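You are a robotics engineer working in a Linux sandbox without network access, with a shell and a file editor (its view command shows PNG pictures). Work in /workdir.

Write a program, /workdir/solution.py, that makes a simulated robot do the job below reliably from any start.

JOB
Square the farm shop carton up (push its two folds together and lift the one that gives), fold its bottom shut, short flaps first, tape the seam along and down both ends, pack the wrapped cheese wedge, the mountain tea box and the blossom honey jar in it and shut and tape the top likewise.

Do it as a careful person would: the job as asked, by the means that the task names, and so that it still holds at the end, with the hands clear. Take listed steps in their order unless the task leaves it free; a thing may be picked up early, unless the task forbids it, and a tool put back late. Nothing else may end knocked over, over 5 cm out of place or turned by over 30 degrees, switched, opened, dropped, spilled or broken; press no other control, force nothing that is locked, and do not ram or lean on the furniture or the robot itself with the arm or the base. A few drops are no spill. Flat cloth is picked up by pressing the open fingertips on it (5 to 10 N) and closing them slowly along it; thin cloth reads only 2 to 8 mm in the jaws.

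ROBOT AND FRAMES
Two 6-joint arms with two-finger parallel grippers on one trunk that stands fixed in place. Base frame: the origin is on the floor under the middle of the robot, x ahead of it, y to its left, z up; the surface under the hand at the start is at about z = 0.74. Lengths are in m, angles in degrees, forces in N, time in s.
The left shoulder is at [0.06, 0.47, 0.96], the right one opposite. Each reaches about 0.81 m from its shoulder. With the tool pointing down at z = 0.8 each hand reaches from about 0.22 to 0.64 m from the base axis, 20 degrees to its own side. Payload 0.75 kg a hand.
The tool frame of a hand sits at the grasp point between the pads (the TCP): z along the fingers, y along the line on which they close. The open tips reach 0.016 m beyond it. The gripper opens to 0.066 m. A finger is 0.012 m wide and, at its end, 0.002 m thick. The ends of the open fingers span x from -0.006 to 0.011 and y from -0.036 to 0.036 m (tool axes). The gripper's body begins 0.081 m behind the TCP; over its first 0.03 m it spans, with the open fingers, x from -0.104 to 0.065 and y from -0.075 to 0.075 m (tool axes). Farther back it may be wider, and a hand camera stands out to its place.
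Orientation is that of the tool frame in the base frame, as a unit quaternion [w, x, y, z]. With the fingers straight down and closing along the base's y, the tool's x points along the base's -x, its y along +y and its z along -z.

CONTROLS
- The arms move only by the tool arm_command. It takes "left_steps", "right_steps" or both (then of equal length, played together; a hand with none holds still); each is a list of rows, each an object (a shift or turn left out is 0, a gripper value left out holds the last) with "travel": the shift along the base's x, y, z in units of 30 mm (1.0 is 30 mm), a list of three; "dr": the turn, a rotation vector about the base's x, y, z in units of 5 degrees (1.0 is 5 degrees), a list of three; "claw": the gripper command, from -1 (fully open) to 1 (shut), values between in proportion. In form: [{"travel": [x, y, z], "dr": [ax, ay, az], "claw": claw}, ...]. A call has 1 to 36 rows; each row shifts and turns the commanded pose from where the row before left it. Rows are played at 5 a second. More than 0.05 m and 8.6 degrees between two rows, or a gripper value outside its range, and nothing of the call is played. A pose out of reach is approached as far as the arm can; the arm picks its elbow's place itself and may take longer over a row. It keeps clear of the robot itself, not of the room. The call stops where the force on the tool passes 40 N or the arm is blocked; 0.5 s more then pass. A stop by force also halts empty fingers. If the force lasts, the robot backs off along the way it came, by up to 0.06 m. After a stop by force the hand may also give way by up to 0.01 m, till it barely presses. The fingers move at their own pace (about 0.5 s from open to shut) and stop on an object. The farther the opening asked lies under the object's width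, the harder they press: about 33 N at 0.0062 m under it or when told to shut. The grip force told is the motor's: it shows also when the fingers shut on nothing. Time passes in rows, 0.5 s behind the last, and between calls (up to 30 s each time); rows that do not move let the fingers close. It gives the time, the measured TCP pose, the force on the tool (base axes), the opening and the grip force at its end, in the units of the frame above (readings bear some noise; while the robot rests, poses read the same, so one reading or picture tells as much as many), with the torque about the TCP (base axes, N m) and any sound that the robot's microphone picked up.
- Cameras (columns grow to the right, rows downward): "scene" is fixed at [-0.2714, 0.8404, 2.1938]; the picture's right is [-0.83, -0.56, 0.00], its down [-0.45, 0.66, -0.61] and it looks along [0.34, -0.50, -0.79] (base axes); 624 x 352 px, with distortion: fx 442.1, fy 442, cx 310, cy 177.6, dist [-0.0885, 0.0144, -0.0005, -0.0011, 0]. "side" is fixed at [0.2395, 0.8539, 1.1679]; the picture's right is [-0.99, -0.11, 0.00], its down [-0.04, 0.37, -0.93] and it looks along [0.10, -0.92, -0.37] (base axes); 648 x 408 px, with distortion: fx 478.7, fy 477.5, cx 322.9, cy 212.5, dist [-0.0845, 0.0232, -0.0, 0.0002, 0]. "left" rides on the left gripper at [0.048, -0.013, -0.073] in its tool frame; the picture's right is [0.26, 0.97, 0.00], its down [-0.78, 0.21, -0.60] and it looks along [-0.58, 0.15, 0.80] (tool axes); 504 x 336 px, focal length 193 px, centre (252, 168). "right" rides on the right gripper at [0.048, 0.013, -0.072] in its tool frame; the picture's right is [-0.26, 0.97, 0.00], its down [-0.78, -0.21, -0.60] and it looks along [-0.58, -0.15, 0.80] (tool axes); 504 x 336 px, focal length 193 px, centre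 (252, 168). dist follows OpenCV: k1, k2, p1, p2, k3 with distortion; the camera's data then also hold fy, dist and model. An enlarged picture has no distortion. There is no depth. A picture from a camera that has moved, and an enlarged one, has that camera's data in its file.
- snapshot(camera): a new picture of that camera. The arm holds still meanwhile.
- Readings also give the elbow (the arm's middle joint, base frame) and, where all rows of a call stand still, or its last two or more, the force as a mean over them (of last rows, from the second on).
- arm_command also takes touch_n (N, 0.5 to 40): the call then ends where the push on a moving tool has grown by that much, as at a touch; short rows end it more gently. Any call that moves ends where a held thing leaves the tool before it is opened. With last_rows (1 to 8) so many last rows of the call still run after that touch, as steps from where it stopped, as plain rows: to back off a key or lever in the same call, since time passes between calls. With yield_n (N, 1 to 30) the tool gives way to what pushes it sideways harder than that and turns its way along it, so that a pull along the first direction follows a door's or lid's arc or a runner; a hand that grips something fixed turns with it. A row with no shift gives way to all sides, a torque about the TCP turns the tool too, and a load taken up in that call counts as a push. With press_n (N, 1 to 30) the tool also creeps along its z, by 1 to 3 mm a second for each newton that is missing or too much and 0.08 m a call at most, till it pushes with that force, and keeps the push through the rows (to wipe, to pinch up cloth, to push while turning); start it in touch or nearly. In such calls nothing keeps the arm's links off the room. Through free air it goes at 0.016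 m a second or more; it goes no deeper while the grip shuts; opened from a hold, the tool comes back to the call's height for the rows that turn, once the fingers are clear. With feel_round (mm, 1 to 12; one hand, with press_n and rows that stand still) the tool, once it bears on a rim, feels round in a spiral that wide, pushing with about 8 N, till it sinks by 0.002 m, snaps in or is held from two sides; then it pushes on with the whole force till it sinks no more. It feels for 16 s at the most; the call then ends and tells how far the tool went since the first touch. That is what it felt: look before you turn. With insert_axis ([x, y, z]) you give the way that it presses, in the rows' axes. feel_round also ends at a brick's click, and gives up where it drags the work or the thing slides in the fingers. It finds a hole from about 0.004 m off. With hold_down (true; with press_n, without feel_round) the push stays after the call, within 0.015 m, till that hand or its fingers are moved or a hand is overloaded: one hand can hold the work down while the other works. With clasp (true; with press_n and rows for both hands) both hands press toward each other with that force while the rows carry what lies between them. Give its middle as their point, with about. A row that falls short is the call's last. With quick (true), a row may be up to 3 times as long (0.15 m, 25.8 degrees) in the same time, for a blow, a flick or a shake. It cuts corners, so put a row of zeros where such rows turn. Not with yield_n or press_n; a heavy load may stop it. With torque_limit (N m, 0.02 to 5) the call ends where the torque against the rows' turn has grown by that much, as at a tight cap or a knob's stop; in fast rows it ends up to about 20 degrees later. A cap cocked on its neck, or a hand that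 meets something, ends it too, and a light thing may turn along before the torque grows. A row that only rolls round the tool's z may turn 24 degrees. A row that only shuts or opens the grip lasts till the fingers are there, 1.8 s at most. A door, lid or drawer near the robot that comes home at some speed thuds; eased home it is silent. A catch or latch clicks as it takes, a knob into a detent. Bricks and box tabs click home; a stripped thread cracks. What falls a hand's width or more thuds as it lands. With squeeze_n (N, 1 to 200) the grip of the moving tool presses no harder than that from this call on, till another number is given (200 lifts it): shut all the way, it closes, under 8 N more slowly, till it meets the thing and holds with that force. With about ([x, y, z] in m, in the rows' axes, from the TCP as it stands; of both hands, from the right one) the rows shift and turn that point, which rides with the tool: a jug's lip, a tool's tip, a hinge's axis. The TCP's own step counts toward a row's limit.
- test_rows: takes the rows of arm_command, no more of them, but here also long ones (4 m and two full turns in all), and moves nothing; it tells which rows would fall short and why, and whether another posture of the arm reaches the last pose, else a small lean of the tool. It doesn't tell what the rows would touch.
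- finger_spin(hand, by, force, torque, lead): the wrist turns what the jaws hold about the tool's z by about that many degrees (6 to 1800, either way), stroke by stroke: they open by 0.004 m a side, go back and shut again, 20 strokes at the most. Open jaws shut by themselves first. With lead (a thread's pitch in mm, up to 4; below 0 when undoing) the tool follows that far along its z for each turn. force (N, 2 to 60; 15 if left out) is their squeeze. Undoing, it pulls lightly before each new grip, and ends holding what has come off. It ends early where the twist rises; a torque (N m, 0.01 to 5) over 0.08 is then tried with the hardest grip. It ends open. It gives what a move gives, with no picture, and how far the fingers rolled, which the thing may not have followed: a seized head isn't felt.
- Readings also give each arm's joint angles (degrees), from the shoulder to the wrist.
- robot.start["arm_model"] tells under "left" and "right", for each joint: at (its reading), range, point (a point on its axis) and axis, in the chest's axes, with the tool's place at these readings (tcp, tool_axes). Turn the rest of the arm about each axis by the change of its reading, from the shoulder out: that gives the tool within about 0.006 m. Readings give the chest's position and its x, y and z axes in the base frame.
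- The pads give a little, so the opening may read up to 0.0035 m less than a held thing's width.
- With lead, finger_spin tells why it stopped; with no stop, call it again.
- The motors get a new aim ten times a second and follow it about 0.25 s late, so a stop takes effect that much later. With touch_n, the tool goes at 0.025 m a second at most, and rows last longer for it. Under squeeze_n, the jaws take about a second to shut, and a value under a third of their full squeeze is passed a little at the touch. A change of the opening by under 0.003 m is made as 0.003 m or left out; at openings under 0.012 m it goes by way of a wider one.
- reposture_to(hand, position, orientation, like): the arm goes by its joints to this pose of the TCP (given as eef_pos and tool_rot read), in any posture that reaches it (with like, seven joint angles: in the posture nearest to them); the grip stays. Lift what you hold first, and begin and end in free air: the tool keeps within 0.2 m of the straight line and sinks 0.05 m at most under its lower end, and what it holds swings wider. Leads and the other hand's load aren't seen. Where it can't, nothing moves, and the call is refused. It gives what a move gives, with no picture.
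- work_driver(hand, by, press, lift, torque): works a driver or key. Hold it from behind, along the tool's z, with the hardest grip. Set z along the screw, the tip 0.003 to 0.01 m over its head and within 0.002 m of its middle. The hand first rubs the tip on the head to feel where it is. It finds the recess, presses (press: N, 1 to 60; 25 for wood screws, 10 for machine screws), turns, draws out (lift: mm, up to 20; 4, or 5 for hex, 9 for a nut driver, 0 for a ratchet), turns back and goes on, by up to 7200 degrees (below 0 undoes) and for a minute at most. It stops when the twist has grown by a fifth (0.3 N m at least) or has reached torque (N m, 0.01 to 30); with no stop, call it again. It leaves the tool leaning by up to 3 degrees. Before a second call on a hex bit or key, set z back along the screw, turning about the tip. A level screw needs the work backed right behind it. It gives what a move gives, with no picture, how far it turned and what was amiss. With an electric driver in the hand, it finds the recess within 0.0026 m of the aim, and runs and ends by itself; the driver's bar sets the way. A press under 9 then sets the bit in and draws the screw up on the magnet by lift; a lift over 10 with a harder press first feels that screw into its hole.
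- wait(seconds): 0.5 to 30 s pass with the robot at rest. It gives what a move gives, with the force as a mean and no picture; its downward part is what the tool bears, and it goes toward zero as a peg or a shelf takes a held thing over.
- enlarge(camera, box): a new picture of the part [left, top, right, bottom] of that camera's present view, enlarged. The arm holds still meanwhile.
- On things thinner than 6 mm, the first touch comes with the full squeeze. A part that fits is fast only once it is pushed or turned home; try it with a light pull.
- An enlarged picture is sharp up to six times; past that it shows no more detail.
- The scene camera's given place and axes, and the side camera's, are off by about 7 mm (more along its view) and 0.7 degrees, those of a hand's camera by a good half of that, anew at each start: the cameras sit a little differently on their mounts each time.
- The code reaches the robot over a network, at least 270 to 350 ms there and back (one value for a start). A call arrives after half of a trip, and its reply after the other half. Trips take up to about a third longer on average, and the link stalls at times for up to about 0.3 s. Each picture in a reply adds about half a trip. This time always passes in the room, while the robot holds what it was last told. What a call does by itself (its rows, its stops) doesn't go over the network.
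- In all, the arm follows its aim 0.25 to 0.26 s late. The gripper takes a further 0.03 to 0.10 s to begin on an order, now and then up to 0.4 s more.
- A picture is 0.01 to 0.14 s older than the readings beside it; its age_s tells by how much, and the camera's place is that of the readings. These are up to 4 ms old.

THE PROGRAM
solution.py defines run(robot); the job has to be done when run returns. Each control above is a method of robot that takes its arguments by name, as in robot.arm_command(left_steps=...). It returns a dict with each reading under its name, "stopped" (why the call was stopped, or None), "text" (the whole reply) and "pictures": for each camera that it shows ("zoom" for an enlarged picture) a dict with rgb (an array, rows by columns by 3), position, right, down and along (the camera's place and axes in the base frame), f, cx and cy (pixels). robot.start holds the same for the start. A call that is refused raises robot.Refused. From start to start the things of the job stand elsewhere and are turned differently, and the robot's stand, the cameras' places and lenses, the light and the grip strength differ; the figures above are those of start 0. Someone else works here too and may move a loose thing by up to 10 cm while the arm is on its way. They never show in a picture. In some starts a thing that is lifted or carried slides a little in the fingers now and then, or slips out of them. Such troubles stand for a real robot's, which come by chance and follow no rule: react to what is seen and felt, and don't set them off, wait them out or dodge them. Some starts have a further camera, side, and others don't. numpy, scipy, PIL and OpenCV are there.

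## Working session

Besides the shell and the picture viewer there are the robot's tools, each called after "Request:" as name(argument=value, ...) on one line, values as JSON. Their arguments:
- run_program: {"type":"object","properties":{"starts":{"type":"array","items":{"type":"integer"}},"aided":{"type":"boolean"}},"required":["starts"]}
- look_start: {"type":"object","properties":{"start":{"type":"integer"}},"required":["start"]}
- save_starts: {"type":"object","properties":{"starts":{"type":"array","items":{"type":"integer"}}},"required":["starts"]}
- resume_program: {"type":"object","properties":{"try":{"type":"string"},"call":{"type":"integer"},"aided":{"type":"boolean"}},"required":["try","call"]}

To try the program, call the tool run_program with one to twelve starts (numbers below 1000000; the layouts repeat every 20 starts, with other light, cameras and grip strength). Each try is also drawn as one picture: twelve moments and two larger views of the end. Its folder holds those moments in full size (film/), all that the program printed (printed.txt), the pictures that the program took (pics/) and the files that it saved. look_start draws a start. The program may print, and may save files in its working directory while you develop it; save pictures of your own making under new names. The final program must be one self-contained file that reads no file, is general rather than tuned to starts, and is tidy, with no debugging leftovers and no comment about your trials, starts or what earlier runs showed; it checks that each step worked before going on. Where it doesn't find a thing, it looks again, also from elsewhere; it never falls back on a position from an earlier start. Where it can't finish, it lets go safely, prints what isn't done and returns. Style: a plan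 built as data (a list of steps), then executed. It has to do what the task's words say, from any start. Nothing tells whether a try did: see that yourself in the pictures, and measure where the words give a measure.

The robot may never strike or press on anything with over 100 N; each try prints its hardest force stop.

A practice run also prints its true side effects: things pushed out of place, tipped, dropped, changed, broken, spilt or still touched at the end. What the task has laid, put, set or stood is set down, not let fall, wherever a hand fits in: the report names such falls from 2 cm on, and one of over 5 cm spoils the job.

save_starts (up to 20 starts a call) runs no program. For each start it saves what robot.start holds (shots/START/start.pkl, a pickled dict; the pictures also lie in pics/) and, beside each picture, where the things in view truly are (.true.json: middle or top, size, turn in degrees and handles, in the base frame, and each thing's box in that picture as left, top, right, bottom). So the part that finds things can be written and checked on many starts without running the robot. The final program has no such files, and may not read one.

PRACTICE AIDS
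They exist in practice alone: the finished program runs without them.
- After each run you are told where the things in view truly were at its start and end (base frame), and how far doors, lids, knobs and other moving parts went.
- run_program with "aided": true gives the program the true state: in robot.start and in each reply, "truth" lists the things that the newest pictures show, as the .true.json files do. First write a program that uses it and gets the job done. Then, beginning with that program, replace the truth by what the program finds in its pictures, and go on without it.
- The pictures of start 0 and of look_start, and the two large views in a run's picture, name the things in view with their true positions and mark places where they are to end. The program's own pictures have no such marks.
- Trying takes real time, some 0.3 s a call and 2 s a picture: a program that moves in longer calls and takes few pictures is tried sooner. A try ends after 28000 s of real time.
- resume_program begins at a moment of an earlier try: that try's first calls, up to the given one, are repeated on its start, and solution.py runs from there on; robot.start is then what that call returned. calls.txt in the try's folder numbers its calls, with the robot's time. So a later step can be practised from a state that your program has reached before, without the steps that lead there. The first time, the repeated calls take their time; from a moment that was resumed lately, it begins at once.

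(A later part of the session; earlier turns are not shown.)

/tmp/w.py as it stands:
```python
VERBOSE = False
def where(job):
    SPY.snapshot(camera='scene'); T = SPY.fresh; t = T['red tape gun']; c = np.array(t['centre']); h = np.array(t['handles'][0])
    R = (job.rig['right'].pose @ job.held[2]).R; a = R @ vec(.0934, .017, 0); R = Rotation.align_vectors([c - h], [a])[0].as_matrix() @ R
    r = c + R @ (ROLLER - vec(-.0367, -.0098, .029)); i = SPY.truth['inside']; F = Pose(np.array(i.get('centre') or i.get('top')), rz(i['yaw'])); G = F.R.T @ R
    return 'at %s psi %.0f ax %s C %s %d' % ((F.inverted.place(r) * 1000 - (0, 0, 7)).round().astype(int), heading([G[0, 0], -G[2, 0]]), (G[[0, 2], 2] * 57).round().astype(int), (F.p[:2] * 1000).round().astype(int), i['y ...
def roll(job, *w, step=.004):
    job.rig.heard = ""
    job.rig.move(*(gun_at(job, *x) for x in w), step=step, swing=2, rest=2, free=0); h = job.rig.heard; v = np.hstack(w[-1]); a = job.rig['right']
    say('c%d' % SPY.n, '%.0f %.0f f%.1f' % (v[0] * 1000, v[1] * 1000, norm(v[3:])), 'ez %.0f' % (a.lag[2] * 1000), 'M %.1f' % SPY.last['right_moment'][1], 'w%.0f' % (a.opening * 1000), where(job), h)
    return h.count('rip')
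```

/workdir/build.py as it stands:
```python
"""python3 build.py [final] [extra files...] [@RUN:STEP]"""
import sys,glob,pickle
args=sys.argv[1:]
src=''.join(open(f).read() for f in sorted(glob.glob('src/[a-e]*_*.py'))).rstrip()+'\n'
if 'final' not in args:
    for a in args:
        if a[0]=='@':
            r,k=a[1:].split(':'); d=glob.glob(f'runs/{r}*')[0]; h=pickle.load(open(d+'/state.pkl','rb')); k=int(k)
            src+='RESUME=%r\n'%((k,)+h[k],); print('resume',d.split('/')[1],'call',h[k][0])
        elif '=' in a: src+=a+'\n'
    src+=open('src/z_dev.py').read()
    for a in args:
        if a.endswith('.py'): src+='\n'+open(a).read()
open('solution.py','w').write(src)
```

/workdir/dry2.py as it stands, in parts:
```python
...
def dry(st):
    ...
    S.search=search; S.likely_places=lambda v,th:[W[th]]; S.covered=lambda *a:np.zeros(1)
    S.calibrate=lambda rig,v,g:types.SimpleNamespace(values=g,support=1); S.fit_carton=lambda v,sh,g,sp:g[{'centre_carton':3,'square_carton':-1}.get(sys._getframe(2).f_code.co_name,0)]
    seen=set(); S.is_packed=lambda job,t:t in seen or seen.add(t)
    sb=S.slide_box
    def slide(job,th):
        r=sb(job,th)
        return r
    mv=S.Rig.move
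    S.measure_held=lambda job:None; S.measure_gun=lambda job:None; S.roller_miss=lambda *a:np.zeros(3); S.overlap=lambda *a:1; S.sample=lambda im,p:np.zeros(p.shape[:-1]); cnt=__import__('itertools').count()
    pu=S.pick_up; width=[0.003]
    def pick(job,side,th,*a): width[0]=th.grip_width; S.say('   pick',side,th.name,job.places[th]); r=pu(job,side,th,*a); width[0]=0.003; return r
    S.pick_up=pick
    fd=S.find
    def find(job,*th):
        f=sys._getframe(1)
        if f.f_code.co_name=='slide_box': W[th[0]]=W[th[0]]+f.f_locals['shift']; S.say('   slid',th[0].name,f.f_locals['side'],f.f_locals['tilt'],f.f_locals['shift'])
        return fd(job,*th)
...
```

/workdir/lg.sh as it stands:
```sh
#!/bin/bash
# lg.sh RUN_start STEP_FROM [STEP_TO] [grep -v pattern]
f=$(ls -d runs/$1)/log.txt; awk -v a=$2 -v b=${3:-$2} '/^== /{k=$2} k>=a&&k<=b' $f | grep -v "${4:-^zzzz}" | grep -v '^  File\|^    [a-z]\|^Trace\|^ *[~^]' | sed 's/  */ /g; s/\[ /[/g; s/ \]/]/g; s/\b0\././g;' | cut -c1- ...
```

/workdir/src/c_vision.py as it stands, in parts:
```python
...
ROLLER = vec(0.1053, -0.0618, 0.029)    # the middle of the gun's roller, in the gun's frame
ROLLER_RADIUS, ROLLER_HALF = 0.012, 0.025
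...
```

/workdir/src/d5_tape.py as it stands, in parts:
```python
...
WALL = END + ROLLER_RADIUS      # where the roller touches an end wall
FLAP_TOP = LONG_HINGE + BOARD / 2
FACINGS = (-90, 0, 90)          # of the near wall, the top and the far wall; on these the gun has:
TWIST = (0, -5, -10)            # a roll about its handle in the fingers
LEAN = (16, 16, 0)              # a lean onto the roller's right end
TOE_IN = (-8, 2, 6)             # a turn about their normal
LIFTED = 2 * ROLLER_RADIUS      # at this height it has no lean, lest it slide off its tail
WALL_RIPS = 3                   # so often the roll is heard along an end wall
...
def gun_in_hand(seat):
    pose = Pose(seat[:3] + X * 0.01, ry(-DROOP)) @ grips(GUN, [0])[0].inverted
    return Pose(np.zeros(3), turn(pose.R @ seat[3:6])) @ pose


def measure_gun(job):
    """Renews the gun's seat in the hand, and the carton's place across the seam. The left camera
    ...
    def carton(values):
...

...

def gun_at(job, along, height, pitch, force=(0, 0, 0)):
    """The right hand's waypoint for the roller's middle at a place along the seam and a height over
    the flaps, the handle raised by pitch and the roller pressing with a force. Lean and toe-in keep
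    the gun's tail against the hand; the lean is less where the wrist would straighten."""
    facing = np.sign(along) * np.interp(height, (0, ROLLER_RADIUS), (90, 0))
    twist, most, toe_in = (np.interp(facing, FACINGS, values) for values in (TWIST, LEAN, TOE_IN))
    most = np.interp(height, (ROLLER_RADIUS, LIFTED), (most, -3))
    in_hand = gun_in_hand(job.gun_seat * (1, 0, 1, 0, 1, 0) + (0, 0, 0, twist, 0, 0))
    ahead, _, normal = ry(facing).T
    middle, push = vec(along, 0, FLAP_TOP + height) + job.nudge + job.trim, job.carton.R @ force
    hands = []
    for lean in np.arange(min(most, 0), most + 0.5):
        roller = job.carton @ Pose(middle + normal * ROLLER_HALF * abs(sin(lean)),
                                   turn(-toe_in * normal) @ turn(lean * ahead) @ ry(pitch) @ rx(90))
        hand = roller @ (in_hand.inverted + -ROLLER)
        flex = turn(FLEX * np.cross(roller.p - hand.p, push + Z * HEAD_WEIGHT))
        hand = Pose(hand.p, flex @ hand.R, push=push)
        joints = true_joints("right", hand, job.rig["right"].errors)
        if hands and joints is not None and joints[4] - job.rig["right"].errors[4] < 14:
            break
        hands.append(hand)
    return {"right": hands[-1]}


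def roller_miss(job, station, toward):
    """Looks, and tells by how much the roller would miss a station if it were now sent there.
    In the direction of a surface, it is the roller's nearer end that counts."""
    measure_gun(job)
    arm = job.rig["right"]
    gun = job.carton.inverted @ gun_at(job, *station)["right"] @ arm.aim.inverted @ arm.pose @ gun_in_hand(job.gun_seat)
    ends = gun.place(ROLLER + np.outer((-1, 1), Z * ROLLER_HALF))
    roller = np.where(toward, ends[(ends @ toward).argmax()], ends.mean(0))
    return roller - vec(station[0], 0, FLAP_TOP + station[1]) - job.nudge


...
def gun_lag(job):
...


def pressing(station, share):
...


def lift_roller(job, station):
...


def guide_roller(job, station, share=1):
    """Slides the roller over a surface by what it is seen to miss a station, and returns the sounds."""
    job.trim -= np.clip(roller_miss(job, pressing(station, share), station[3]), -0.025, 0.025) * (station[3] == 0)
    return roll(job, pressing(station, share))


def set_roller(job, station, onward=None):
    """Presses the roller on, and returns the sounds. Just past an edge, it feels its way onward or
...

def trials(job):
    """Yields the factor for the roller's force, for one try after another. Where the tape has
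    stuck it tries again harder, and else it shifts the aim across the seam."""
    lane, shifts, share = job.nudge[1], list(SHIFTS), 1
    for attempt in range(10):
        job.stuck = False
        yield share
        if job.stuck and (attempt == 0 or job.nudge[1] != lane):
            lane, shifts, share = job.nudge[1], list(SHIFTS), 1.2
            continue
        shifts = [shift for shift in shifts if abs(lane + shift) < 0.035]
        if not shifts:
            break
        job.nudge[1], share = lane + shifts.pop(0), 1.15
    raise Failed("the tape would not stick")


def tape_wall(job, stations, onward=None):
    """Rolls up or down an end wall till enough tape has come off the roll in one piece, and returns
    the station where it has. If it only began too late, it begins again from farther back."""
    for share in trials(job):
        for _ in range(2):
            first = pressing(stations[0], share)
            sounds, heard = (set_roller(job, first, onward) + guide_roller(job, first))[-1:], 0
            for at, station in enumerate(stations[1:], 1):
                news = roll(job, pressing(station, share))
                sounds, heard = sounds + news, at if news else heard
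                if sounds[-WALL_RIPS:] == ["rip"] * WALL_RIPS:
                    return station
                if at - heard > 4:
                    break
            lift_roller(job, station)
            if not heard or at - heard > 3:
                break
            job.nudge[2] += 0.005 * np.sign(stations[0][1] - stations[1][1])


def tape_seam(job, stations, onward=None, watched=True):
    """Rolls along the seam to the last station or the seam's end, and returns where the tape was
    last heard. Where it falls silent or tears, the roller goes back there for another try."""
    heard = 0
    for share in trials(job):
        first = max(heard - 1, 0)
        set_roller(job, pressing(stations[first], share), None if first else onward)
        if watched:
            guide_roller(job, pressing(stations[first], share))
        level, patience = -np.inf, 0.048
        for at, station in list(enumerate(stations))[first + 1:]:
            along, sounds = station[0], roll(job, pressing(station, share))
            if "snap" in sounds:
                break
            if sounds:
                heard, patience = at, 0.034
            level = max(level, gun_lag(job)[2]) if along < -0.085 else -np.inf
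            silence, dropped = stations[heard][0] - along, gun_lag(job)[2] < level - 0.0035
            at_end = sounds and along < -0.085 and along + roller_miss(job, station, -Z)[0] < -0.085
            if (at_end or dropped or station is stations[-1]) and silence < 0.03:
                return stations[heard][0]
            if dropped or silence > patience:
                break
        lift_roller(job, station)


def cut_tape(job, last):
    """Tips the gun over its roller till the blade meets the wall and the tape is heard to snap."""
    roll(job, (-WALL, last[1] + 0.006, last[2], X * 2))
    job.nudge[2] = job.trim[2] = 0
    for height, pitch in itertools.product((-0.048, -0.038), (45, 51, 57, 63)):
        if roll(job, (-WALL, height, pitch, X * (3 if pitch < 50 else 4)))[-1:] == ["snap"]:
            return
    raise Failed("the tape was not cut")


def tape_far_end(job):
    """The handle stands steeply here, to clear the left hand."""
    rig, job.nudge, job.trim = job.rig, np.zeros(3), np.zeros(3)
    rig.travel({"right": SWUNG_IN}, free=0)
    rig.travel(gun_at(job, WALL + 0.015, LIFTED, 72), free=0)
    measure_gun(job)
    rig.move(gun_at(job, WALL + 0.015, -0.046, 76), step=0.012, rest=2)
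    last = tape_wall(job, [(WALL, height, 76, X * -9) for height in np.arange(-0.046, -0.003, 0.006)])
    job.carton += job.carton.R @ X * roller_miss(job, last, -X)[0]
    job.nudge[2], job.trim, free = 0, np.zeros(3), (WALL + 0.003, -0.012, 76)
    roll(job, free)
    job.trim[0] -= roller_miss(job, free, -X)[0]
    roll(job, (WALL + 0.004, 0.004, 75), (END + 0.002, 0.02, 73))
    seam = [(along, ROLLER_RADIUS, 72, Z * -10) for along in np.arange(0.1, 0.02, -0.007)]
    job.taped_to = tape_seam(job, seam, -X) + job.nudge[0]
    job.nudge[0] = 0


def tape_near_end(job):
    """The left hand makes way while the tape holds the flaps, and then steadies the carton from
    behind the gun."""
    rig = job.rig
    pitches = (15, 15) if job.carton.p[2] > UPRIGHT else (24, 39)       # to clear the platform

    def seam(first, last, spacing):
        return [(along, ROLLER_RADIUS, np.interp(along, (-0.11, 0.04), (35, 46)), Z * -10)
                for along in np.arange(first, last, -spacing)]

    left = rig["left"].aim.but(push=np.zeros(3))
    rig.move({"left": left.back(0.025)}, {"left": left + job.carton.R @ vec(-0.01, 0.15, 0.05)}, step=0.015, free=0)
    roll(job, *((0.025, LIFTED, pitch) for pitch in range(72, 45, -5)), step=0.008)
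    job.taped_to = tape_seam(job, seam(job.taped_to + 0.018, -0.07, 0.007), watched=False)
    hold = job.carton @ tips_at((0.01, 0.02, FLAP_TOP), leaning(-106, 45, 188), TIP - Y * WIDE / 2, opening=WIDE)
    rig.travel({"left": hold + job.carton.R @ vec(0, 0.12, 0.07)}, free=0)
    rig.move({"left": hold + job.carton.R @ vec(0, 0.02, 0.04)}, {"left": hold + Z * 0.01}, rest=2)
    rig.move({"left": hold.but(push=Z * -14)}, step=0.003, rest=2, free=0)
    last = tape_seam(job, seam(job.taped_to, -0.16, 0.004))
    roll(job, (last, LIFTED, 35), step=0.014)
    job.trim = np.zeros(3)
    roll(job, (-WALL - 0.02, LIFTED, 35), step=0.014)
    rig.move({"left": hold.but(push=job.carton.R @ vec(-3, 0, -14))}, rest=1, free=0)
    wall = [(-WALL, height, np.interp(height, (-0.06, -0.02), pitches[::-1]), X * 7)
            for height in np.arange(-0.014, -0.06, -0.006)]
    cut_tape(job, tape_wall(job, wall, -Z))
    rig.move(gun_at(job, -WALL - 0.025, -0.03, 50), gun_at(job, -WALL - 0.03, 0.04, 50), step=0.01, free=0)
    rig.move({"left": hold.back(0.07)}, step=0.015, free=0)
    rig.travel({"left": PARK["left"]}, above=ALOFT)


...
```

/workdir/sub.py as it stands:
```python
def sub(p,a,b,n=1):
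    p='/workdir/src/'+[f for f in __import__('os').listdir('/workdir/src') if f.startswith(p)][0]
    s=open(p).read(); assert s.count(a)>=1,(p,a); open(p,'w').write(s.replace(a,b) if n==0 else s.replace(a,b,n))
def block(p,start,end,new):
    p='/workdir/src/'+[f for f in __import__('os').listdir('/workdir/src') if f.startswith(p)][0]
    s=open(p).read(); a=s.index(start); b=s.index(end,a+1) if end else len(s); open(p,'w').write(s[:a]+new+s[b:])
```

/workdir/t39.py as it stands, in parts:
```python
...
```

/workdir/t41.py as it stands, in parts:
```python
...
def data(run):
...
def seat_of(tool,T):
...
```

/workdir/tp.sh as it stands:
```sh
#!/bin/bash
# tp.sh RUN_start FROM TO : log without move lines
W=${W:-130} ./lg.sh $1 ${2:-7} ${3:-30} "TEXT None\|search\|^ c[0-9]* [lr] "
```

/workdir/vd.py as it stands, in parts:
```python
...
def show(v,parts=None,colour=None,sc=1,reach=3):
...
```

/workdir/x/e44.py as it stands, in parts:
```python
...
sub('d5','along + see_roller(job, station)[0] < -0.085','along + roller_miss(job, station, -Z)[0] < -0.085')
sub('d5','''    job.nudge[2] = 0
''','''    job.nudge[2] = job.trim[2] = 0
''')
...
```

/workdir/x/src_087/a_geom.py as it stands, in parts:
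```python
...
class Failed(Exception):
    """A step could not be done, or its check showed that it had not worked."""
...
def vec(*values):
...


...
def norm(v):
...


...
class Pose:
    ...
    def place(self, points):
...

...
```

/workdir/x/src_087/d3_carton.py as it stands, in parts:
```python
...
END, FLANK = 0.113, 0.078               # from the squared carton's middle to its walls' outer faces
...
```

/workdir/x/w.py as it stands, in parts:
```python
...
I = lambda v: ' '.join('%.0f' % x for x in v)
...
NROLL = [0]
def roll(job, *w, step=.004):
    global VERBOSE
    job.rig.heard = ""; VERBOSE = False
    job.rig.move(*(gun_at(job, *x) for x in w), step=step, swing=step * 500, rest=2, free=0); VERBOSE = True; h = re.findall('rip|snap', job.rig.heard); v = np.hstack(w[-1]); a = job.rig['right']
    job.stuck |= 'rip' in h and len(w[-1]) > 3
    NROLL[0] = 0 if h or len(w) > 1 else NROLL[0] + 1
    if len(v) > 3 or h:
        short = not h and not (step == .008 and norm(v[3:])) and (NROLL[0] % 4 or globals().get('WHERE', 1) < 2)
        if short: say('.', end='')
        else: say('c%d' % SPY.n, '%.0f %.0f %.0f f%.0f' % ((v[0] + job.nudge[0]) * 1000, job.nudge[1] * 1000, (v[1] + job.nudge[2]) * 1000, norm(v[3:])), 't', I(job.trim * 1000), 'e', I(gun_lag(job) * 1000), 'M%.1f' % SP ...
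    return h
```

```bash
cd /workdir; cat > t40.py <<'EOF'
from t41 import *
ims=[]
for g,L,Rv,T,C,K in data(sys.argv[1]):
    if str(g['n']+1) not in sys.argv[2:]: continue
    sh=[(c,T.place(p)) for c,p in S.HELD_GUN]; sf=[(c,(Rv.tool@S.gun_in_hand(g['seat'])).place(p)) for c,p in S.HELD_GUN]
    print(g['n']+1,I(seat_of(Rv.tool,T)))
    z=lambda im:cv2.resize(im,None,fx=.6,fy=.6,interpolation=cv2.INTER_AREA)
    ims.append(np.vstack([z(show(L,sf,sc=2)),z(show(Rv,sh,sc=2)),z(show(Rv,None,'red',sc=2))]))
cv2.imwrite('v/a.png',np.hstack(ims))
EOF
python3 t40.py 090_start4 281 299 309
```

```text
281  11   2  -1  -4  -1   4
299  12   3   0  -5  -1   5
309  13   1   1   0  -3  -6
```

View /workdir/v/a.png

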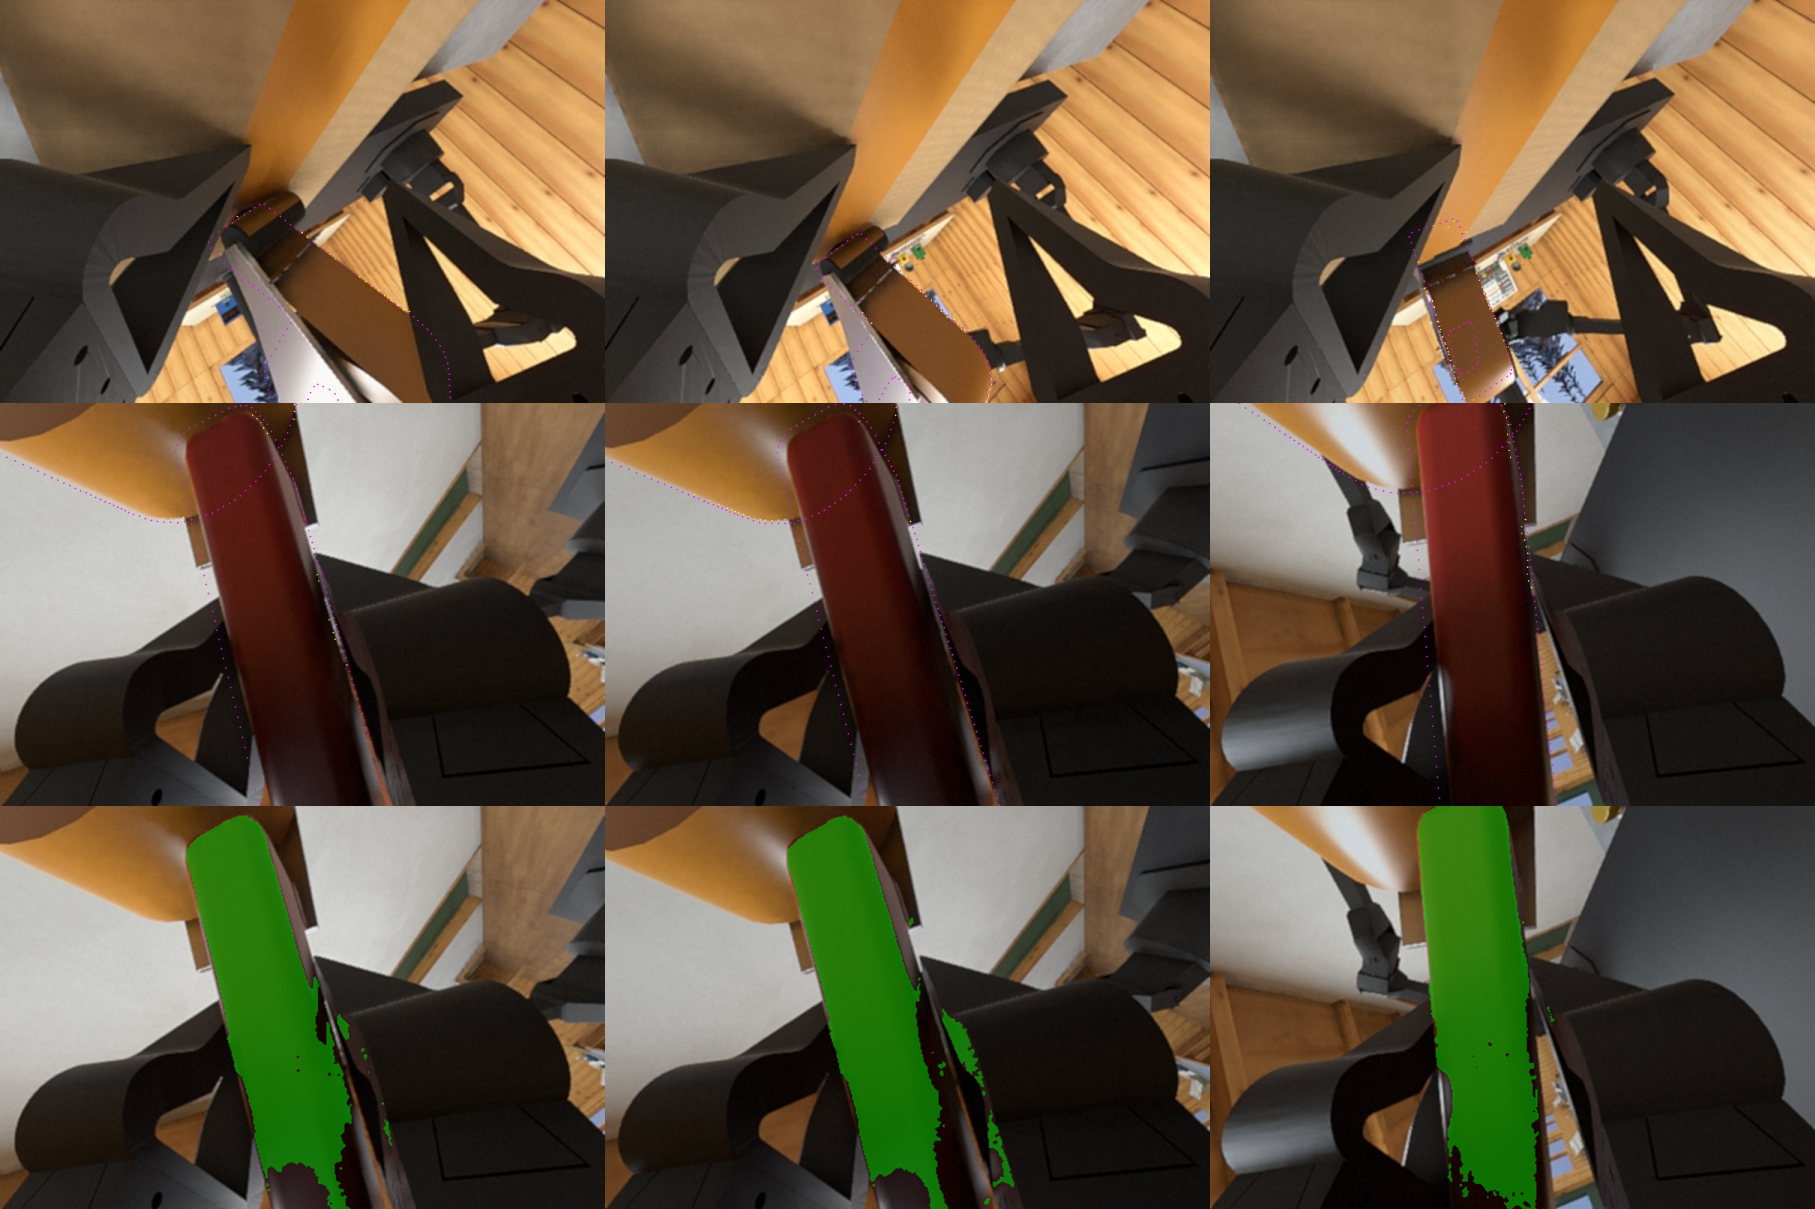

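```bash
cd /workdir; cat > x/e47.py <<'EOF'
from sub import *
sub('d5','''LIFTED =''','''LANE = (0.014, 0.016, 0.008)    # an aim to the left of the seam, since pressing and rolling send it right
SHOVE = 0.009                   # by so much as soon as it is pressed
LIFTED =''')
sub('d5','''    facing = np.sign(along) * np.interp(height, (0, ROLLER_RADIUS), (90, 0))
    twist, most, toe_in = (np.interp(facing, FACINGS, values) for values in (TWIST, LEAN, TOE_IN))
''','''    facing = facing_at(along, height)
    twist, most, toe_in, lane = (np.interp(facing, FACINGS, values) for values in (TWIST, LEAN, TOE_IN, LANE))
''')
sub('d5','vec(along, 0, FLAP_TOP + height) + job.nudge + job.trim','vec(along, lane, FLAP_TOP + height) + job.nudge + job.trim')
sub('d5','def gun_at','''def facing_at(along, height):
    return np.sign(along) * np.interp(height, (0, ROLLER_RADIUS), (90, 0))


def gun_at''')
block('d5','def roller_miss','def roll(','''def roller_seen(job, hand):
    return (job.carton.inverted @ hand @ gun_in_hand(job.gun_seat)).place(ROLLER)


def trim_aim(job, station, gains):
    """Looks, and corrects the aim by how far the roller would miss a station if it were sent there."""
    measure_gun(job)
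    arm, (along, height) = job.rig["right"], station[:2]
    goal = vec(along, np.interp(facing_at(along, height), FACINGS, LANE) - SHOVE, FLAP_TOP + height) + job.nudge
    miss = roller_seen(job, gun_at(job, *station)["right"] @ arm.aim.inverted @ arm.pose) - goal
    job.trim -= np.clip(miss, -0.025, 0.025) * gains


''')
block('d5','def guide_roller','def trials','''def set_roller(job, station, watched, onward=None):
    """Presses the roller on, and returns the sounds. Just past an edge, it feels its way onward or
    back till it neither slips off that edge nor tears the tape by leaving a gap. Where it is
    watched, it is then slid to where it should be."""
    gap = False
    for attempt in range(7):
        lift_roller(job, station)
        sounds = roll(job, pressing(station, 0), step=0.008)
        if watched and onward is not None and attempt == 0:
            trim_aim(job, pressing(station, 0), np.abs(onward))
            sounds += roll(job, pressing(station, 0))
        sounds += roll(job, station, step=0.008)
        slipped = gun_lag(job) @ station[3] > 0.015 * norm(station[3])
        gap = not slipped and ("snap" in sounds or gap and not sounds)
        if onward is None or not slipped and not gap:
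            break
        lift_roller(job, station)
        job.nudge += 0.005 * onward * (1 if slipped else -1)
    else:
        raise Failed("the roller would not stay on the carton")
    if watched:
        trim_aim(job, station, 0.8 * (station[3] == 0))
        sounds += roll(job, station)
    return sounds


''')
sub('d5','''            first = pressing(stations[0], share)
            sounds, heard = (set_roller(job, first, onward) + guide_roller(job, first))[-1:], 0
''','''            sounds, heard = set_roller(job, pressing(stations[0], share), watched, onward)[-1:], 0
''')
sub('d5','def tape_wall(job, stations, onward=None):','def tape_wall(job, stations, watched, onward=None):')
sub('d5','def tape_seam(job, stations, onward=None, watched=True):','def tape_seam(job, stations, watched, onward=None):')
sub('d5','''        set_roller(job, pressing(stations[first], share), None if first else onward)
        if watched:
            guide_roller(job, pressing(stations[first], share))
''','''        set_roller(job, pressing(stations[first], share), watched, None if first else onward)
''')
sub('d5','at_end = sounds and along < -0.085 and along + roller_miss(job, station, -Z)[0] < -0.085','at_end = sounds and along + gun_lag(job)[0] < -0.086')
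sub('d5','''                if at - heard > 4:
''','''                if at - heard > 4 and len(sounds) < 2:
''')
block('d5','    last = tape_wall(job, [(WALL','def tape_near_end','''    tape_wall(job, [(WALL, height, 76, X * -9) for height in np.arange(-0.046, -0.003, 0.006)], watched=True)
    measure_gun(job)
    job.carton += job.carton.R @ X * (roller_seen(job, rig["right"].pose)[0] - WALL)
    job.nudge[2] = job.trim[2] = 0
    roll(job, (WALL + 0.003, -0.012, 76))
    trim_aim(job, (WALL + 0.003, -0.012, 76), X)
    roll(job, (WALL + 0.004, 0.004, 75), (END + 0.002, 0.02, 73))
    seam = [(along, ROLLER_RADIUS, 72, Z * -10) for along in np.arange(0.102, 0.015, -0.007)]
    job.taped_to = tape_seam(job, seam, watched=True, onward=-X) + job.nudge[0] + job.trim[0]


''')
sub('d5','''    roll(job, *((0.025, LIFTED, pitch) for pitch in range(72, 45, -5)), step=0.008)
    job.taped_to = tape_seam(job, seam(job.taped_to + 0.018, -0.07, 0.007), watched=False)
''','''    job.nudge[0] = job.trim[0] = 0
    roll(job, *((job.taped_to, LIFTED, pitch) for pitch in range(72, 45, -5)), step=0.008)
    job.taped_to = tape_seam(job, seam(job.taped_to + 0.008, -0.075, 0.007), watched=False)
''')
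sub('d5','''    last = tape_seam(job, seam(job.taped_to, -0.16, 0.004))
    roll(job, (last, LIFTED, 35), step=0.014)
    job.trim = np.zeros(3)
    roll(job, (-WALL - 0.02, LIFTED, 35), step=0.014)
''','''    last = tape_seam(job, seam(job.taped_to, -0.16, 0.004), watched=False)
    roll(job, (last, LIFTED, 35), (-WALL - 0.02, LIFTED, 35), step=0.014)
''')
sub('d5','tape_wall(job, wall, -Z))','tape_wall(job, wall, watched=False, onward=-Z))')
sub('d5','np.arange(-0.014, -0.06, -0.006)','np.arange(-0.016, -0.072, -0.006)')
sub('d5','''    job.nudge[2] = job.trim[2] = 0
    for height''','''    job.nudge[2] = 0
    for height''')
sub('d5','''                if at - heard > 4 and len(sounds) < 2:
''','''                if at - heard > 5:
''')
sub('d5','if not heard or at - heard > 3:','if not heard or at - heard > 4:')
EOF
PYTHONPATH=. python3 x/e47.py; sed -i "s/S.roller_miss=lambda \*a:np.zeros(3);/S.trim_aim=lambda *a:None; S.roller_seen=lambda *a:np.r_[.125,0,0];/" dry2.py; python3 build.py; python3 dry2.py 0 | grep -v "^The carton is\|^calls\|^Not done\|^Could";  python3 build.py x/w.py @086_start4:8
```

```text
0 cpu 7 clock 1311
   == 5 fold the bottom's !!! c91 ['gap 0.027']
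   == 8 fold the bottom's !!! c105 ['gap 0.026']
resume 086_start4 call 167
```

Request:
resume_program(try="086_start4", call=167, aided=true)

```text
start 4: the program ran to its end; ended at 2115 s after 738 calls; force stops 0; side effects: none; picture: runs/091_start4/film.png
truly, at the start (base frame, m): farm shop carton middle [0.299, -0.181, 0.742], turned -84.0 degrees; wrapped cheese wedge middle [0.395, 0.15, 0.76], turned 57.0 degrees; farm shop carton inside top [0.254, -0.186, 0.818], turned -84.0 degrees; mountain tea box middle [0.557, -0.071, 0.76], turned -159.0 degrees; blossom honey jar middle [0.281, 0.178, 0.771], turned -70.0 degrees; farm shop carton back wall middle [0.316, -0.33, 0.751], turned to 178.0 degrees (shut 90.0, open 0.0); farm shop carton back top flap middle [0.404, -0.32, 0.751], turned to 0.0 degrees (shut 90.0, open 0.0); farm shop carton left wall middle [0.295, -0.147, 0.748], turned to 2.0 degrees (shut 90.0, open 0.0); farm shop carton front top flap middle [0.387, -0.171, 0.742], turned to 0.0 degrees (shut 90.0, open 0.0); farm shop carton left top flap middle [0.379, -0.137, 0.748], turned to 0.0 degrees (shut 90.0, open 0.0); farm shop carton right wall middle [0.32, -0.365, 0.744], turned to 2.0 degrees (shut 90.0, open 0.0); farm shop carton right top flap middle [0.404, -0.356, 0.744], turned to -0.0 degrees (shut 90.0, open 0.0); farm shop carton back bottom flap middle [0.227, -0.34, 0.751], turned to 0.0 degrees (shut 90.0, open 0.0); farm shop carton left bottom flap middle [0.21, -0.156, 0.748], turned to 0.0 degrees (shut 90.0, open 0.0); farm shop carton front bottom flap middle [0.21, -0.191, 0.742], turned to 0.0 degrees (shut 90.0, open 0.0); farm shop carton right bottom flap middle [0.235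, -0.375, 0.744], turned to -0.0 degrees (shut 90.0, open 0.0)
truly, at the end (base frame, m): farm shop carton middle [0.342, -0.072, 0.792], turned 162.0 degrees; wrapped cheese wedge middle [0.423, -0.027, 0.767], turned -104.0 degrees; mountain tea box middle [0.302, 0.018, 0.767], turned 70.0 degrees; blossom honey jar middle [0.366, -0.005, 0.775], turned -91.0 degrees; red tape gun middle [0.423, -0.669, 0.769], turned -1.0 degrees; leaflet middle [0.664, -0.371, 0.873], turned -91.0 degrees; farm shop carton front top flap middle [0.354, -0.036, 0.843], turned to 90.2 degrees (shut 90.0, open 0.0)
truly, parts that move: farm shop carton back wall turns from 90 (shut) to 0 (open) degrees: 178 at the start, 87.6 to 178 on the way, 87.6 at the end; farm shop carton back top flap turns from 90 (shut) to 0 (open) degrees: 0 at the start, -66.1 to 90.3 on the way, 90.3 at the end; farm shop carton left wall turns from 90 (shut) to 0 (open) degrees: 2 at the start, 2 to 92.4 on the way, 92.4 at the end; farm shop carton front top flap turns from 90 (shut) to 0 (open) degrees: 0 at the start, -62.9 to 90.3 on the way, 90.2 at the end; farm shop carton left top flap turns from 90 (shut) to 0 (open) degrees: 0 at the start, 0 to 132 on the way, 90 at the end; farm shop carton right wall turns from 90 (shut) to 0 (open) degrees: 2 at the start, 2 to 92.4 on the way, 92.4 at the end; farm shop carton right top flap turns from 90 (shut) to 0 (open) degrees: -0 at the start, -0 to 132.4 on the way, 90 at the end; farm shop carton back bottom flap turns from 90 (shut) to 0 (open) degrees: 0 at the start, 0 to 90.5 on the way, 90 at the end
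Could not tape the bottom's seam and near end: the tape would not stick.
The carton is packed and taped.
calls 905
```

```bash
cd /workdir; cat > tq.sh <<'EOF'
#!/bin/bash
# tq.sh RUN_start : taping lines only
W=${W:-125} ./tp.sh $1 ${2:-10} ${3:-28} | grep "^== 1[01]\|^== 2[45]\|see c\|@\|FAIL\|bare\|TEXT" | sed 's/ t \(-\?[0-9]*\) \(-\?[0-9]*\) \(-\?[0-9]*\) e/ t\1,\2,\3 e/'
EOF
chmod +x tq.sh; ./tq.sh 091_start4
```

```text
== 10 tape the bottom's far end (call 189)
 see c194 10 0 8 -7 -0 -0 50/55 60 c0.8 | 143 10 18 p72 ax -1 5 | @139 10 22 p73 ax -2 4 C -2 -1 -0
c199 125 0 -46 f9 t0,0,0 e 0 0 -1 M-1.3 @123 -0 -44 p77 ax 1 9 C -4 -6 -1 R
 see c202 11 -1 8 -10 -1 9 43/81 72 c0.6 | 124 -5 -45 p77 ax 2 10 | @123 -0 -44 p77 ax 1 9 C -4 -3 -1
c207 125 0 -28 f9 t0,1,-1 e 1 -0 -5 M-1.0 @124 0 -31 p77 ax 3 9 C -5 -4 -1 R
c210 125 0 -16 f9 t0,1,-1 e 0 -0 -4 M-1.0 @124 4 -18 p76 ax 0 8 C -5 -4 -1 R
 see c213 10 -1 8 -10 -2 10 41/75 85 c0.5 | 123 -4 -18 p77 ax 1 9 | @124 4 -18 p76 ax 0 8 C -5 -4 -2
 see c217 14 -1 10 -8 -2 1 42/75 59 c0.6 | 130 5 -26 p76 ax -1 7 | @125 10 -24 p76 ax -2 6 C -2 -3 -1
. see c223 18 -1 12 -6 -2 -3 47/61 54 c0.7 | 94 25 8 p74 ax 1 -16 | @91 23 15 p74 ax 0 -17 C -2 -1 -0
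c226 102 0 12 f10 t7,1,0 e 2 2 -9 M-.1 @89 8 14 p77 ax -4 -14 C -2 -1 -0 R
 see c229 19 -1 14 -7 -2 -3 54/67 45 c0.7 | 91 10 4 p77 ax -0 -13 | @89 9 14 p77 ax -4 -14 C -2 -1 -0
c236 67 0 12 f10 t17,1,0 e 4 -0 -11 M0.0 @70 1 14 p75 ax -1 -13 C -2 -1 -0 R
c239 53 0 12 f10 t17,1,0 e 3 -1 -11 M0.1 @55 1 14 p76 ax -3 -13 C -2 -1 -0 R
c243 32 0 12 f10 t17,1,0 e 5 1 -10 M-.2 @34 2 14 p76 ax -3 -13 C -2 -1 -0 R
c246 18 0 12 f10 t17,1,0 e 5 0 -11 M-.2 @20 1 14 p76 ax -3 -13 C -2 -1 -0 R
== 11 tape the bottom's seam and near end (call 247)
c252 43 0 12 f10 t0,1,0 e -0 2 -7 M-.6 @32 4 15 p46 ax -8 -17 C -3 -1 -1 R
c255 29 0 12 f10 t0,1,0 e 2 1 -7 M-.5 @19 2 13 p45 ax -8 -16 C -3 -1 -1 R
c259 8 0 12 f10 t0,1,0 e 3 1 -6 M-.6 @1 0 14 p44 ax -8 -17 C -3 -1 -1 R
c263 -13 0 12 f10 t0,1,0 e 2 1 -7 M-.6 @-21 2 14 p42 ax -7 -17 C -4 -1 -0 R
c267 -34 0 12 f10 t0,1,0 e -0 1 -7 M-.6 @-43 -0 14 p40 ax -8 -16 C -4 -1 -0 R
c270 -48 0 12 f10 t0,1,0 e 2 0 -6 M-.6 @-54 1 15 p39 ax -7 -17 C -4 -1 -0 R
c274 -69 0 12 f10 t0,1,0 e 3 1 -7 M-.7 @-75 0 14 p37 ax -7 -17 C -4 -1 -0 R
.c282 -69 0 12 f10 t0,1,0 e -0 1 -4 M-1.0 @-79 4 16 p38 ax -8 -18 C -3 -3 -1 
c287 -85 0 12 f10 t0,1,0 e 4 1 -5 M-.8 @-90 -1 14 p37 ax -8 -16 C -3 -3 -1 R
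.c297 -125 0 -16 f7 t0,1,0 e 18 3 1 M0.7 @-107 -33 11 p10 ax 2 4 C -3 -3 -1 
.c302 -125 0 -21 f7 t0,1,0 e 15 2 1 M0.5 @-108 -29 11 p9 ax 3 4 C -3 -3 -1 
.......c313 -125 -10 -21 f8 t0,1,0 e 19 3 2 M0.5 @-105 -66 13 p9 ax -4 5 C -3 -3 -0 
.c318 -125 -10 -26 f8 t0,1,0 e 3 -2 1 M1.0 @-124 -65 -6 p12 ax -3 4 C -3 -3 -0 
.......c329 -125 10 -26 f8 t0,1,0 e 5 -2 1 M1.1 @-125 -46 -10 p13 ax -3 4 C -3 -3 -0 
.......c340 -125 -20 -26 f8 t0,1,0 e 4 -3 2 M1.1 @-124 -71 -7 p13 ax -1 4 C -3 -3 -0 
.......c351 -125 20 -26 f8 t0,1,0 e 4 -3 2 M1.0 @-125 -27 -10 p13 ax -0 3 C -3 -3 -0 
...... FAILED c359 the tape would not stick ['tape_near_end:1929', 'tape_wall:1837', 'trials:1831']
== 10 tape the bottom's far end (call 399)
 see c404 5 -0 7 -9 1 -0 51/54 56 c0.8 | 140 15 20 p73 ax 2 4 | @137 15 25 p73 ax 1 3 C -3 -2 -0
c408 125 0 -46 f0 t0,0,0 e 5 0 -11 M0.2 @126 5 -50 p77 ax -5 6 C -3 -2 -0 R
c410 125 0 -46 f9 t0,0,0 e -1 -2 -3 M-1.2 @125 -2 -43 p76 ax 3 9 C -6 -5 -1 
 see c413 6 -0 7 -10 0 10 50/84 84 c0.6 | 123 -2 -48 p76 ax 3 10 | @124 -3 -43 p77 ax 3 9 C -6 -1 -0
c417 125 0 -34 f9 t0,2,1 e -1 -0 -4 M-1.0 @123 0 -30 p77 ax 2 8 C -6 -2 -0 R
c420 125 0 -22 f9 t0,2,1 e -2 0 -3 M-1.0 @124 1 -18 p77 ax 4 8 C -7 -2 -0 R
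 see c423 5 -1 8 -11 0 10 48/73 85 c0.7 | 122 1 -22 p77 ax 3 9 | @124 1 -19 p77 ax 3 8 C -7 -2 -0
 see c427 7 -0 8 -11 -0 2 45/77 58 c0.8 | 133 3 -24 p74 ax 1 8 | @130 4 -20 p75 ax -0 7 C -3 -2 -0
. see c433 10 -1 9 -8 -0 -2 49/60 62 c0.8 | 93 22 9 p73 ax 1 -15 | @91 20 14 p73 ax 0 -16 C -3 -1 -0
c436 102 0 12 f10 t5,2,0 e 2 1 -6 M-.1 @88 12 15 p77 ax -4 -15 C -3 -1 -0 R
 see c439 11 -1 9 -5 0 -3 49/59 58 c0.8 | 91 12 8 p76 ax -2 -14 | @88 13 15 p77 ax -4 -15 C -3 -2 -0
c446 67 0 12 f10 t14,-2,0 e 3 -1 -8 M-.0 @68 3 14 p75 ax -4 -14 C -3 -2 -0 R
c449 53 0 12 f10 t14,-2,0 e 4 -1 -8 M-.2 @54 3 14 p76 ax -2 -14 C -3 -2 -0 R
c453 32 0 12 f10 t14,-2,0 e 4 -1 -8 M-.3 @34 3 15 p75 ax -4 -14 C -3 -2 -0 R
c460 54 0 12 f0 t0,-2,0 e 1 2 -6 M0.4 @48 20 15 p46 ax -1 -18 C -5 -1 -1 S
c462 54 0 12 f10 t0,-2,0 e -1 1 -7 M-.7 @49 6 14 p45 ax -1 -14 C -5 -1 -1 R
c465 40 0 12 f10 t0,-2,0 e 2 -0 -7 M-.5 @39 1 15 p45 ax -1 -13 C -5 -1 -1 R
c469 19 0 12 f10 t0,-2,0 e 4 1 -8 M-.6 @20 1 13 p44 ax -1 -12 C -5 -1 -1 R
c473 -2 0 12 f10 t0,-2,0 e 3 0 -8 M-.6 @-0 -0 14 p42 ax -1 -12 C -5 -1 -1 R
c477 -23 0 12 f10 t0,-2,0 e 2 0 -8 M-.6 @-23 0 14 p40 ax -1 -12 C -5 -1 -1 R
c480 -37 0 12 f10 t0,-2,0 e 2 1 -7 M-.6 @-37 0 14 p39 ax -1 -12 C -5 -1 -1 R
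c483 -51 0 12 f10 t0,-2,0 e 1 1 -7 M-.6 @-52 1 13 p38 ax -1 -12 C -5 -1 -1 R
c487 -72 0 12 f10 t0,-2,0 e 3 2 -7 M-.7 @-72 -1 13 p37 ax -1 -12 C -5 -1 -1 R
.c495 -72 0 12 f10 t0,-2,0 e -2 2 -5 M-1.0 @-77 4 12 p38 ax -2 -13 C -5 -3 -1 
c501 -92 0 12 f10 t0,-2,0 e 2 2 -6 M-.8 @-91 1 13 p36 ax -2 -12 C -5 -4 -1 R
c507 -125 0 -16 f7 t0,-2,0 e 3 -1 0 M0.9 @-124 -22 -12 p16 ax 4 0 C -5 -4 -1 R
.......c518 -125 0 -16 f8 t0,-2,0 e 5 -1 1 M1.1 @-124 -23 -14 p16 ax 4 0 C -5 -4 -1 
.......c529 -125 -10 -16 f8 t0,-2,0 e 4 -1 0 M1.0 @-125 -28 -15 p16 ax 5 -0 C -5 -4 -1 
.......c540 -125 10 -16 f8 t0,-2,0 e 4 -1 1 M1.1 @-126 -5 -16 p17 ax 6 -1 C -5 -4 -1 
c543 -125 10 -28 f8 t0,-2,0 e 2 -2 1 M1.0 @-126 -7 -23 p16 ax 6 -0 C -5 -4 -1 R
c548 -125 10 -52 f8 t0,-2,0 e 1 -2 2 M0.9 @-126 -8 -46 p16 ax 6 0 C -5 -4 -1 R
c556 -125 10 -11 f8 t0,-2,0 e 4 0 0 M1.1 @-127 1 -11 p17 ax 7 -1 C -4 -4 -0 R
c560 -125 10 -29 f8 t0,-2,0 e 2 -3 1 M1.0 @-127 -4 -24 p16 ax 7 -0 C -4 -4 -0 R
c565 -125 10 -53 f8 t0,-2,0 e 1 -3 1 M0.9 @-126 -3 -47 p15 ax 8 0 C -4 -4 -0 R
c569 -125 10 -48 f4 t0,-2,0 e 2 0 -8 M0.5 @-130 -1 -51 p52 ax 5 7 C -4 -4 -0 S
 bare [. . 1.] 0
 bare [-1. -. -.] 0
 bare [1. . .] 0
== 24 tape the top's far end (call 722)
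 see c727 3 0 9 -8 4 -0 47/53 57 c0.8 | 139 32 18 p73 ax 3 1 | @137 26 22 p73 ax -1 0 C -2 1 1
c732 125 0 -46 f9 t0,0,0 e 3 -3 -3 M-1.5 @124 -11 -44 p77 ax -2 8 C -2 1 1 R
 see c735 5 0 10 -8 3 10 42/82 67 c0.6 | 127 -5 -50 p76 ax -0 8 | @124 -11 -45 p77 ax -3 8 C -2 1 1
c738 125 0 -40 f9 t0,1,2 e 4 -4 -5 M-1.1 @124 -10 -36 p77 ax -2 8 C -2 1 1 R
c743 125 0 -16 f9 t0,1,2 e 4 -3 -8 M-1.0 @124 -8 -15 p77 ax -2 8 C -2 1 1 R
 see c746 4 -0 10 -8 2 10 45/73 67 c0.6 | 127 -5 -19 p76 ax 0 9 | @123 -9 -15 p77 ax -2 8 C -2 1 1
 see c750 6 -0 11 -7 2 1 41/74 61 c0.7 | 133 1 -28 p75 ax -3 7 | @131 4 -23 p76 ax -7 5 C -4 -2 -0
. see c756 7 -0 10 -6 2 -0 55/60 62 c0.7 | 98 19 10 p72 ax -1 -11 | @96 18 14 p72 ax -2 -12 C -4 -2 -0
c759 102 0 12 f10 t-1,1,0 e 2 -0 -7 M-.3 @95 11 14 p74 ax -3 -13 C -4 -2 -0 R
 see c762 6 -0 9 -5 3 0 59/63 54 c0.8 | 97 11 11 p73 ax -1 -12 | @95 11 14 p74 ax -2 -13 C -4 -2 -0
c767 81 0 12 f10 t3,-0,0 e 4 -2 -5 M-.1 @84 4 14 p73 ax -2 -12 C -4 -2 -0 R
c771 60 0 12 f10 t3,-0,0 e 4 -2 -7 M-.4 @66 4 13 p72 ax -2 -11 C -4 -2 -0 R
c776 32 0 12 f10 t3,-0,0 e 5 -3 -7 M-.2 @47 2 13 p70 ax -3 -12 C -4 -2 -0 R
c781 35 0 24 f0 t0,-0,0 e 0 -1 -3 M0.4 @32 18 21 p49 ax -4 -0 C -4 -2 -0 R
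c785 43 0 12 f10 t0,-0,0 e -1 0 -4 M-.8 @42 10 15 p45 ax -3 -16 C -4 -2 -0 R
c789 22 0 12 f10 t0,-0,0 e 2 -1 -9 M-.6 @29 5 13 p42 ax -4 -15 C -4 -2 -0 R
c793 1 0 12 f10 t0,-0,0 e 4 -1 -9 M-.6 @11 2 13 p40 ax -3 -14 C -4 -2 -0 R
c796 -13 0 12 f10 t0,-0,0 e 3 -1 -8 M-.6 @-7 4 13 p40 ax -3 -14 C -4 -2 -0 R
c800 -34 0 12 f10 t0,-0,0 e 4 -1 -8 M-.6 @-26 3 14 p38 ax -3 -14 C -4 -2 -0 R
c803 -48 0 12 f10 t0,-0,0 e 3 -0 -8 M-.4 @-41 6 14 p37 ax -3 -15 C -4 -2 -0 R
c807 -69 0 12 f10 t0,-0,0 e 5 -2 -7 M-.6 @-62 5 13 p36 ax -3 -15 C -4 -2 -0 R
.c815 -69 0 12 f10 t0,-0,0 e 0 -1 -7 M-1.0 @-65 9 14 p36 ax -3 -16 C -4 -2 -0 
c821 -89 0 12 f10 t0,-0,0 e 3 -1 -7 M-.7 @-80 6 15 p34 ax -3 -15 C -4 -2 -0 R
c826 -105 0 12 f10 t0,-0,0 e 5 1 -7 M-.7 @-95 5 13 p33 ax -4 -15 C -4 -2 -0 R
c832 -125 0 -16 f7 t0,-0,0 e 2 0 1 M1.1 @-128 2 -21 p28 ax 9 2 C -4 -2 -0 R
c837 -125 0 -40 f7 t0,-0,0 e 1 -0 -6 M0.6 @-129 -4 -48 p34 ax 7 3 C -4 -2 -0 R
c840 -125 0 -52 f7 t0,-0,0 e 3 0 -5 M0.6 @-126 -7 -58 p38 ax 4 3 C -4 -2 -0 SR
c844 -125 0 -70 f7 t0,-0,0 e 3 0 1 M0.8 @-126 -9 -70 p40 ax 1 2 C -4 -2 -0 R
c849 -125 0 -11 f7 t0,-0,0 e 1 -1 1 M1.2 @-129 8 -16 p28 ax 11 1 C -4 -2 -0 SR
.c854 -125 0 -6 f7 t0,-0,0 e 1 -1 0 M1.2 @-128 10 -10 p27 ax 10 -0 C -4 -2 -0 
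c859 -125 0 -1 f7 t0,-0,0 e 22 4 2 M0.5 @-98 8 10 p23 ax 8 1 C -4 -2 0 R
c864 -125 0 -6 f7 t0,-0,0 e 1 -1 -1 M1.2 @-128 7 -11 p27 ax 8 -3 C -4 -2 0 R
c867 -125 0 -18 f7 t0,-0,0 e -0 -1 -6 M0.6 @-128 4 -26 p29 ax 7 -2 C -4 -2 0 R
c871 -125 0 -36 f7 t0,-0,0 e -1 -1 -6 M0.7 @-127 4 -44 p35 ax 6 -1 C -4 -2 0 R
c874 -125 0 -48 f3 t0,-0,0 e 2 0 -7 M0.2 @-127 6 -59 p47 ax 6 2 C -4 -2 0 S
 bare [. . 1.] 0
 bare [-1. -. -.] 0
 bare [1. . .] 0
```

```bash
cd /workdir; cat t19.py; python3 t19.py 091_start4 14 v/a.png
```

```text
from vd import *
# rectified faces: t19.py RUN_start step
R=recs(sys.argv[1]); st=int(sys.argv[2]); V=[mkview(r,arms(),True) for r in R if r['tag']==st][-5:]
h=S.BOTTOM_UP if st<20 else S.UPRIGHT
def shape(v): return S.carton_parts(S.Pose(S.vec(v[0],v[1],h),S.rz(v[2])),v[3],v[4:],90*(h<S.BOTTOM_UP))
x,y,yaw=S.fit_carton(V[:2],shape,[np.r_[.355,-.015,-16,90,90,90,90,90]],(0.03,0.03,10,3,10,10,10,10))[:3]
F=S.Pose(S.vec(x,y,h),S.rz(yaw)); out=[]
def rect(v,fn,a,b):
    A,B=np.meshgrid(a,b); px=v.project(F.place(fn(A,B).reshape(-1,3))).reshape(*A.shape,2).astype(np.float32)
    return cv2.remap(v.rec['pic']['rgb'][:,:,::-1],px[...,0],px[...,1],cv2.INTER_CUBIC)
ys=np.arange(.08,-.08,-.0005)
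top=rect(V[2],lambda A,B:np.stack([A,B,0*A+S.FLAP_TOP],-1),np.arange(-.115,.115,.0005),ys)
near=rect(V[3],lambda A,B:np.stack([0*A-S.END,B,A+S.FLAP_TOP],-1),np.arange(-.105,.005,.0005),ys)
far=rect(V[4],lambda A,B:np.stack([0*A+S.END,B,A+S.FLAP_TOP],-1),np.arange(.005,-.105,-.0005),ys)
for im,sg in((near,-1),(far,1)):
    for d in(18,36,54): im[:20,(10+2*d) if sg>0 else (210-2*d)]=(255,0,0)
cv2.imwrite(sys.argv[3] if len(sys.argv)>3 else 'v/a.png',np.hstack([near,top,far]))
```

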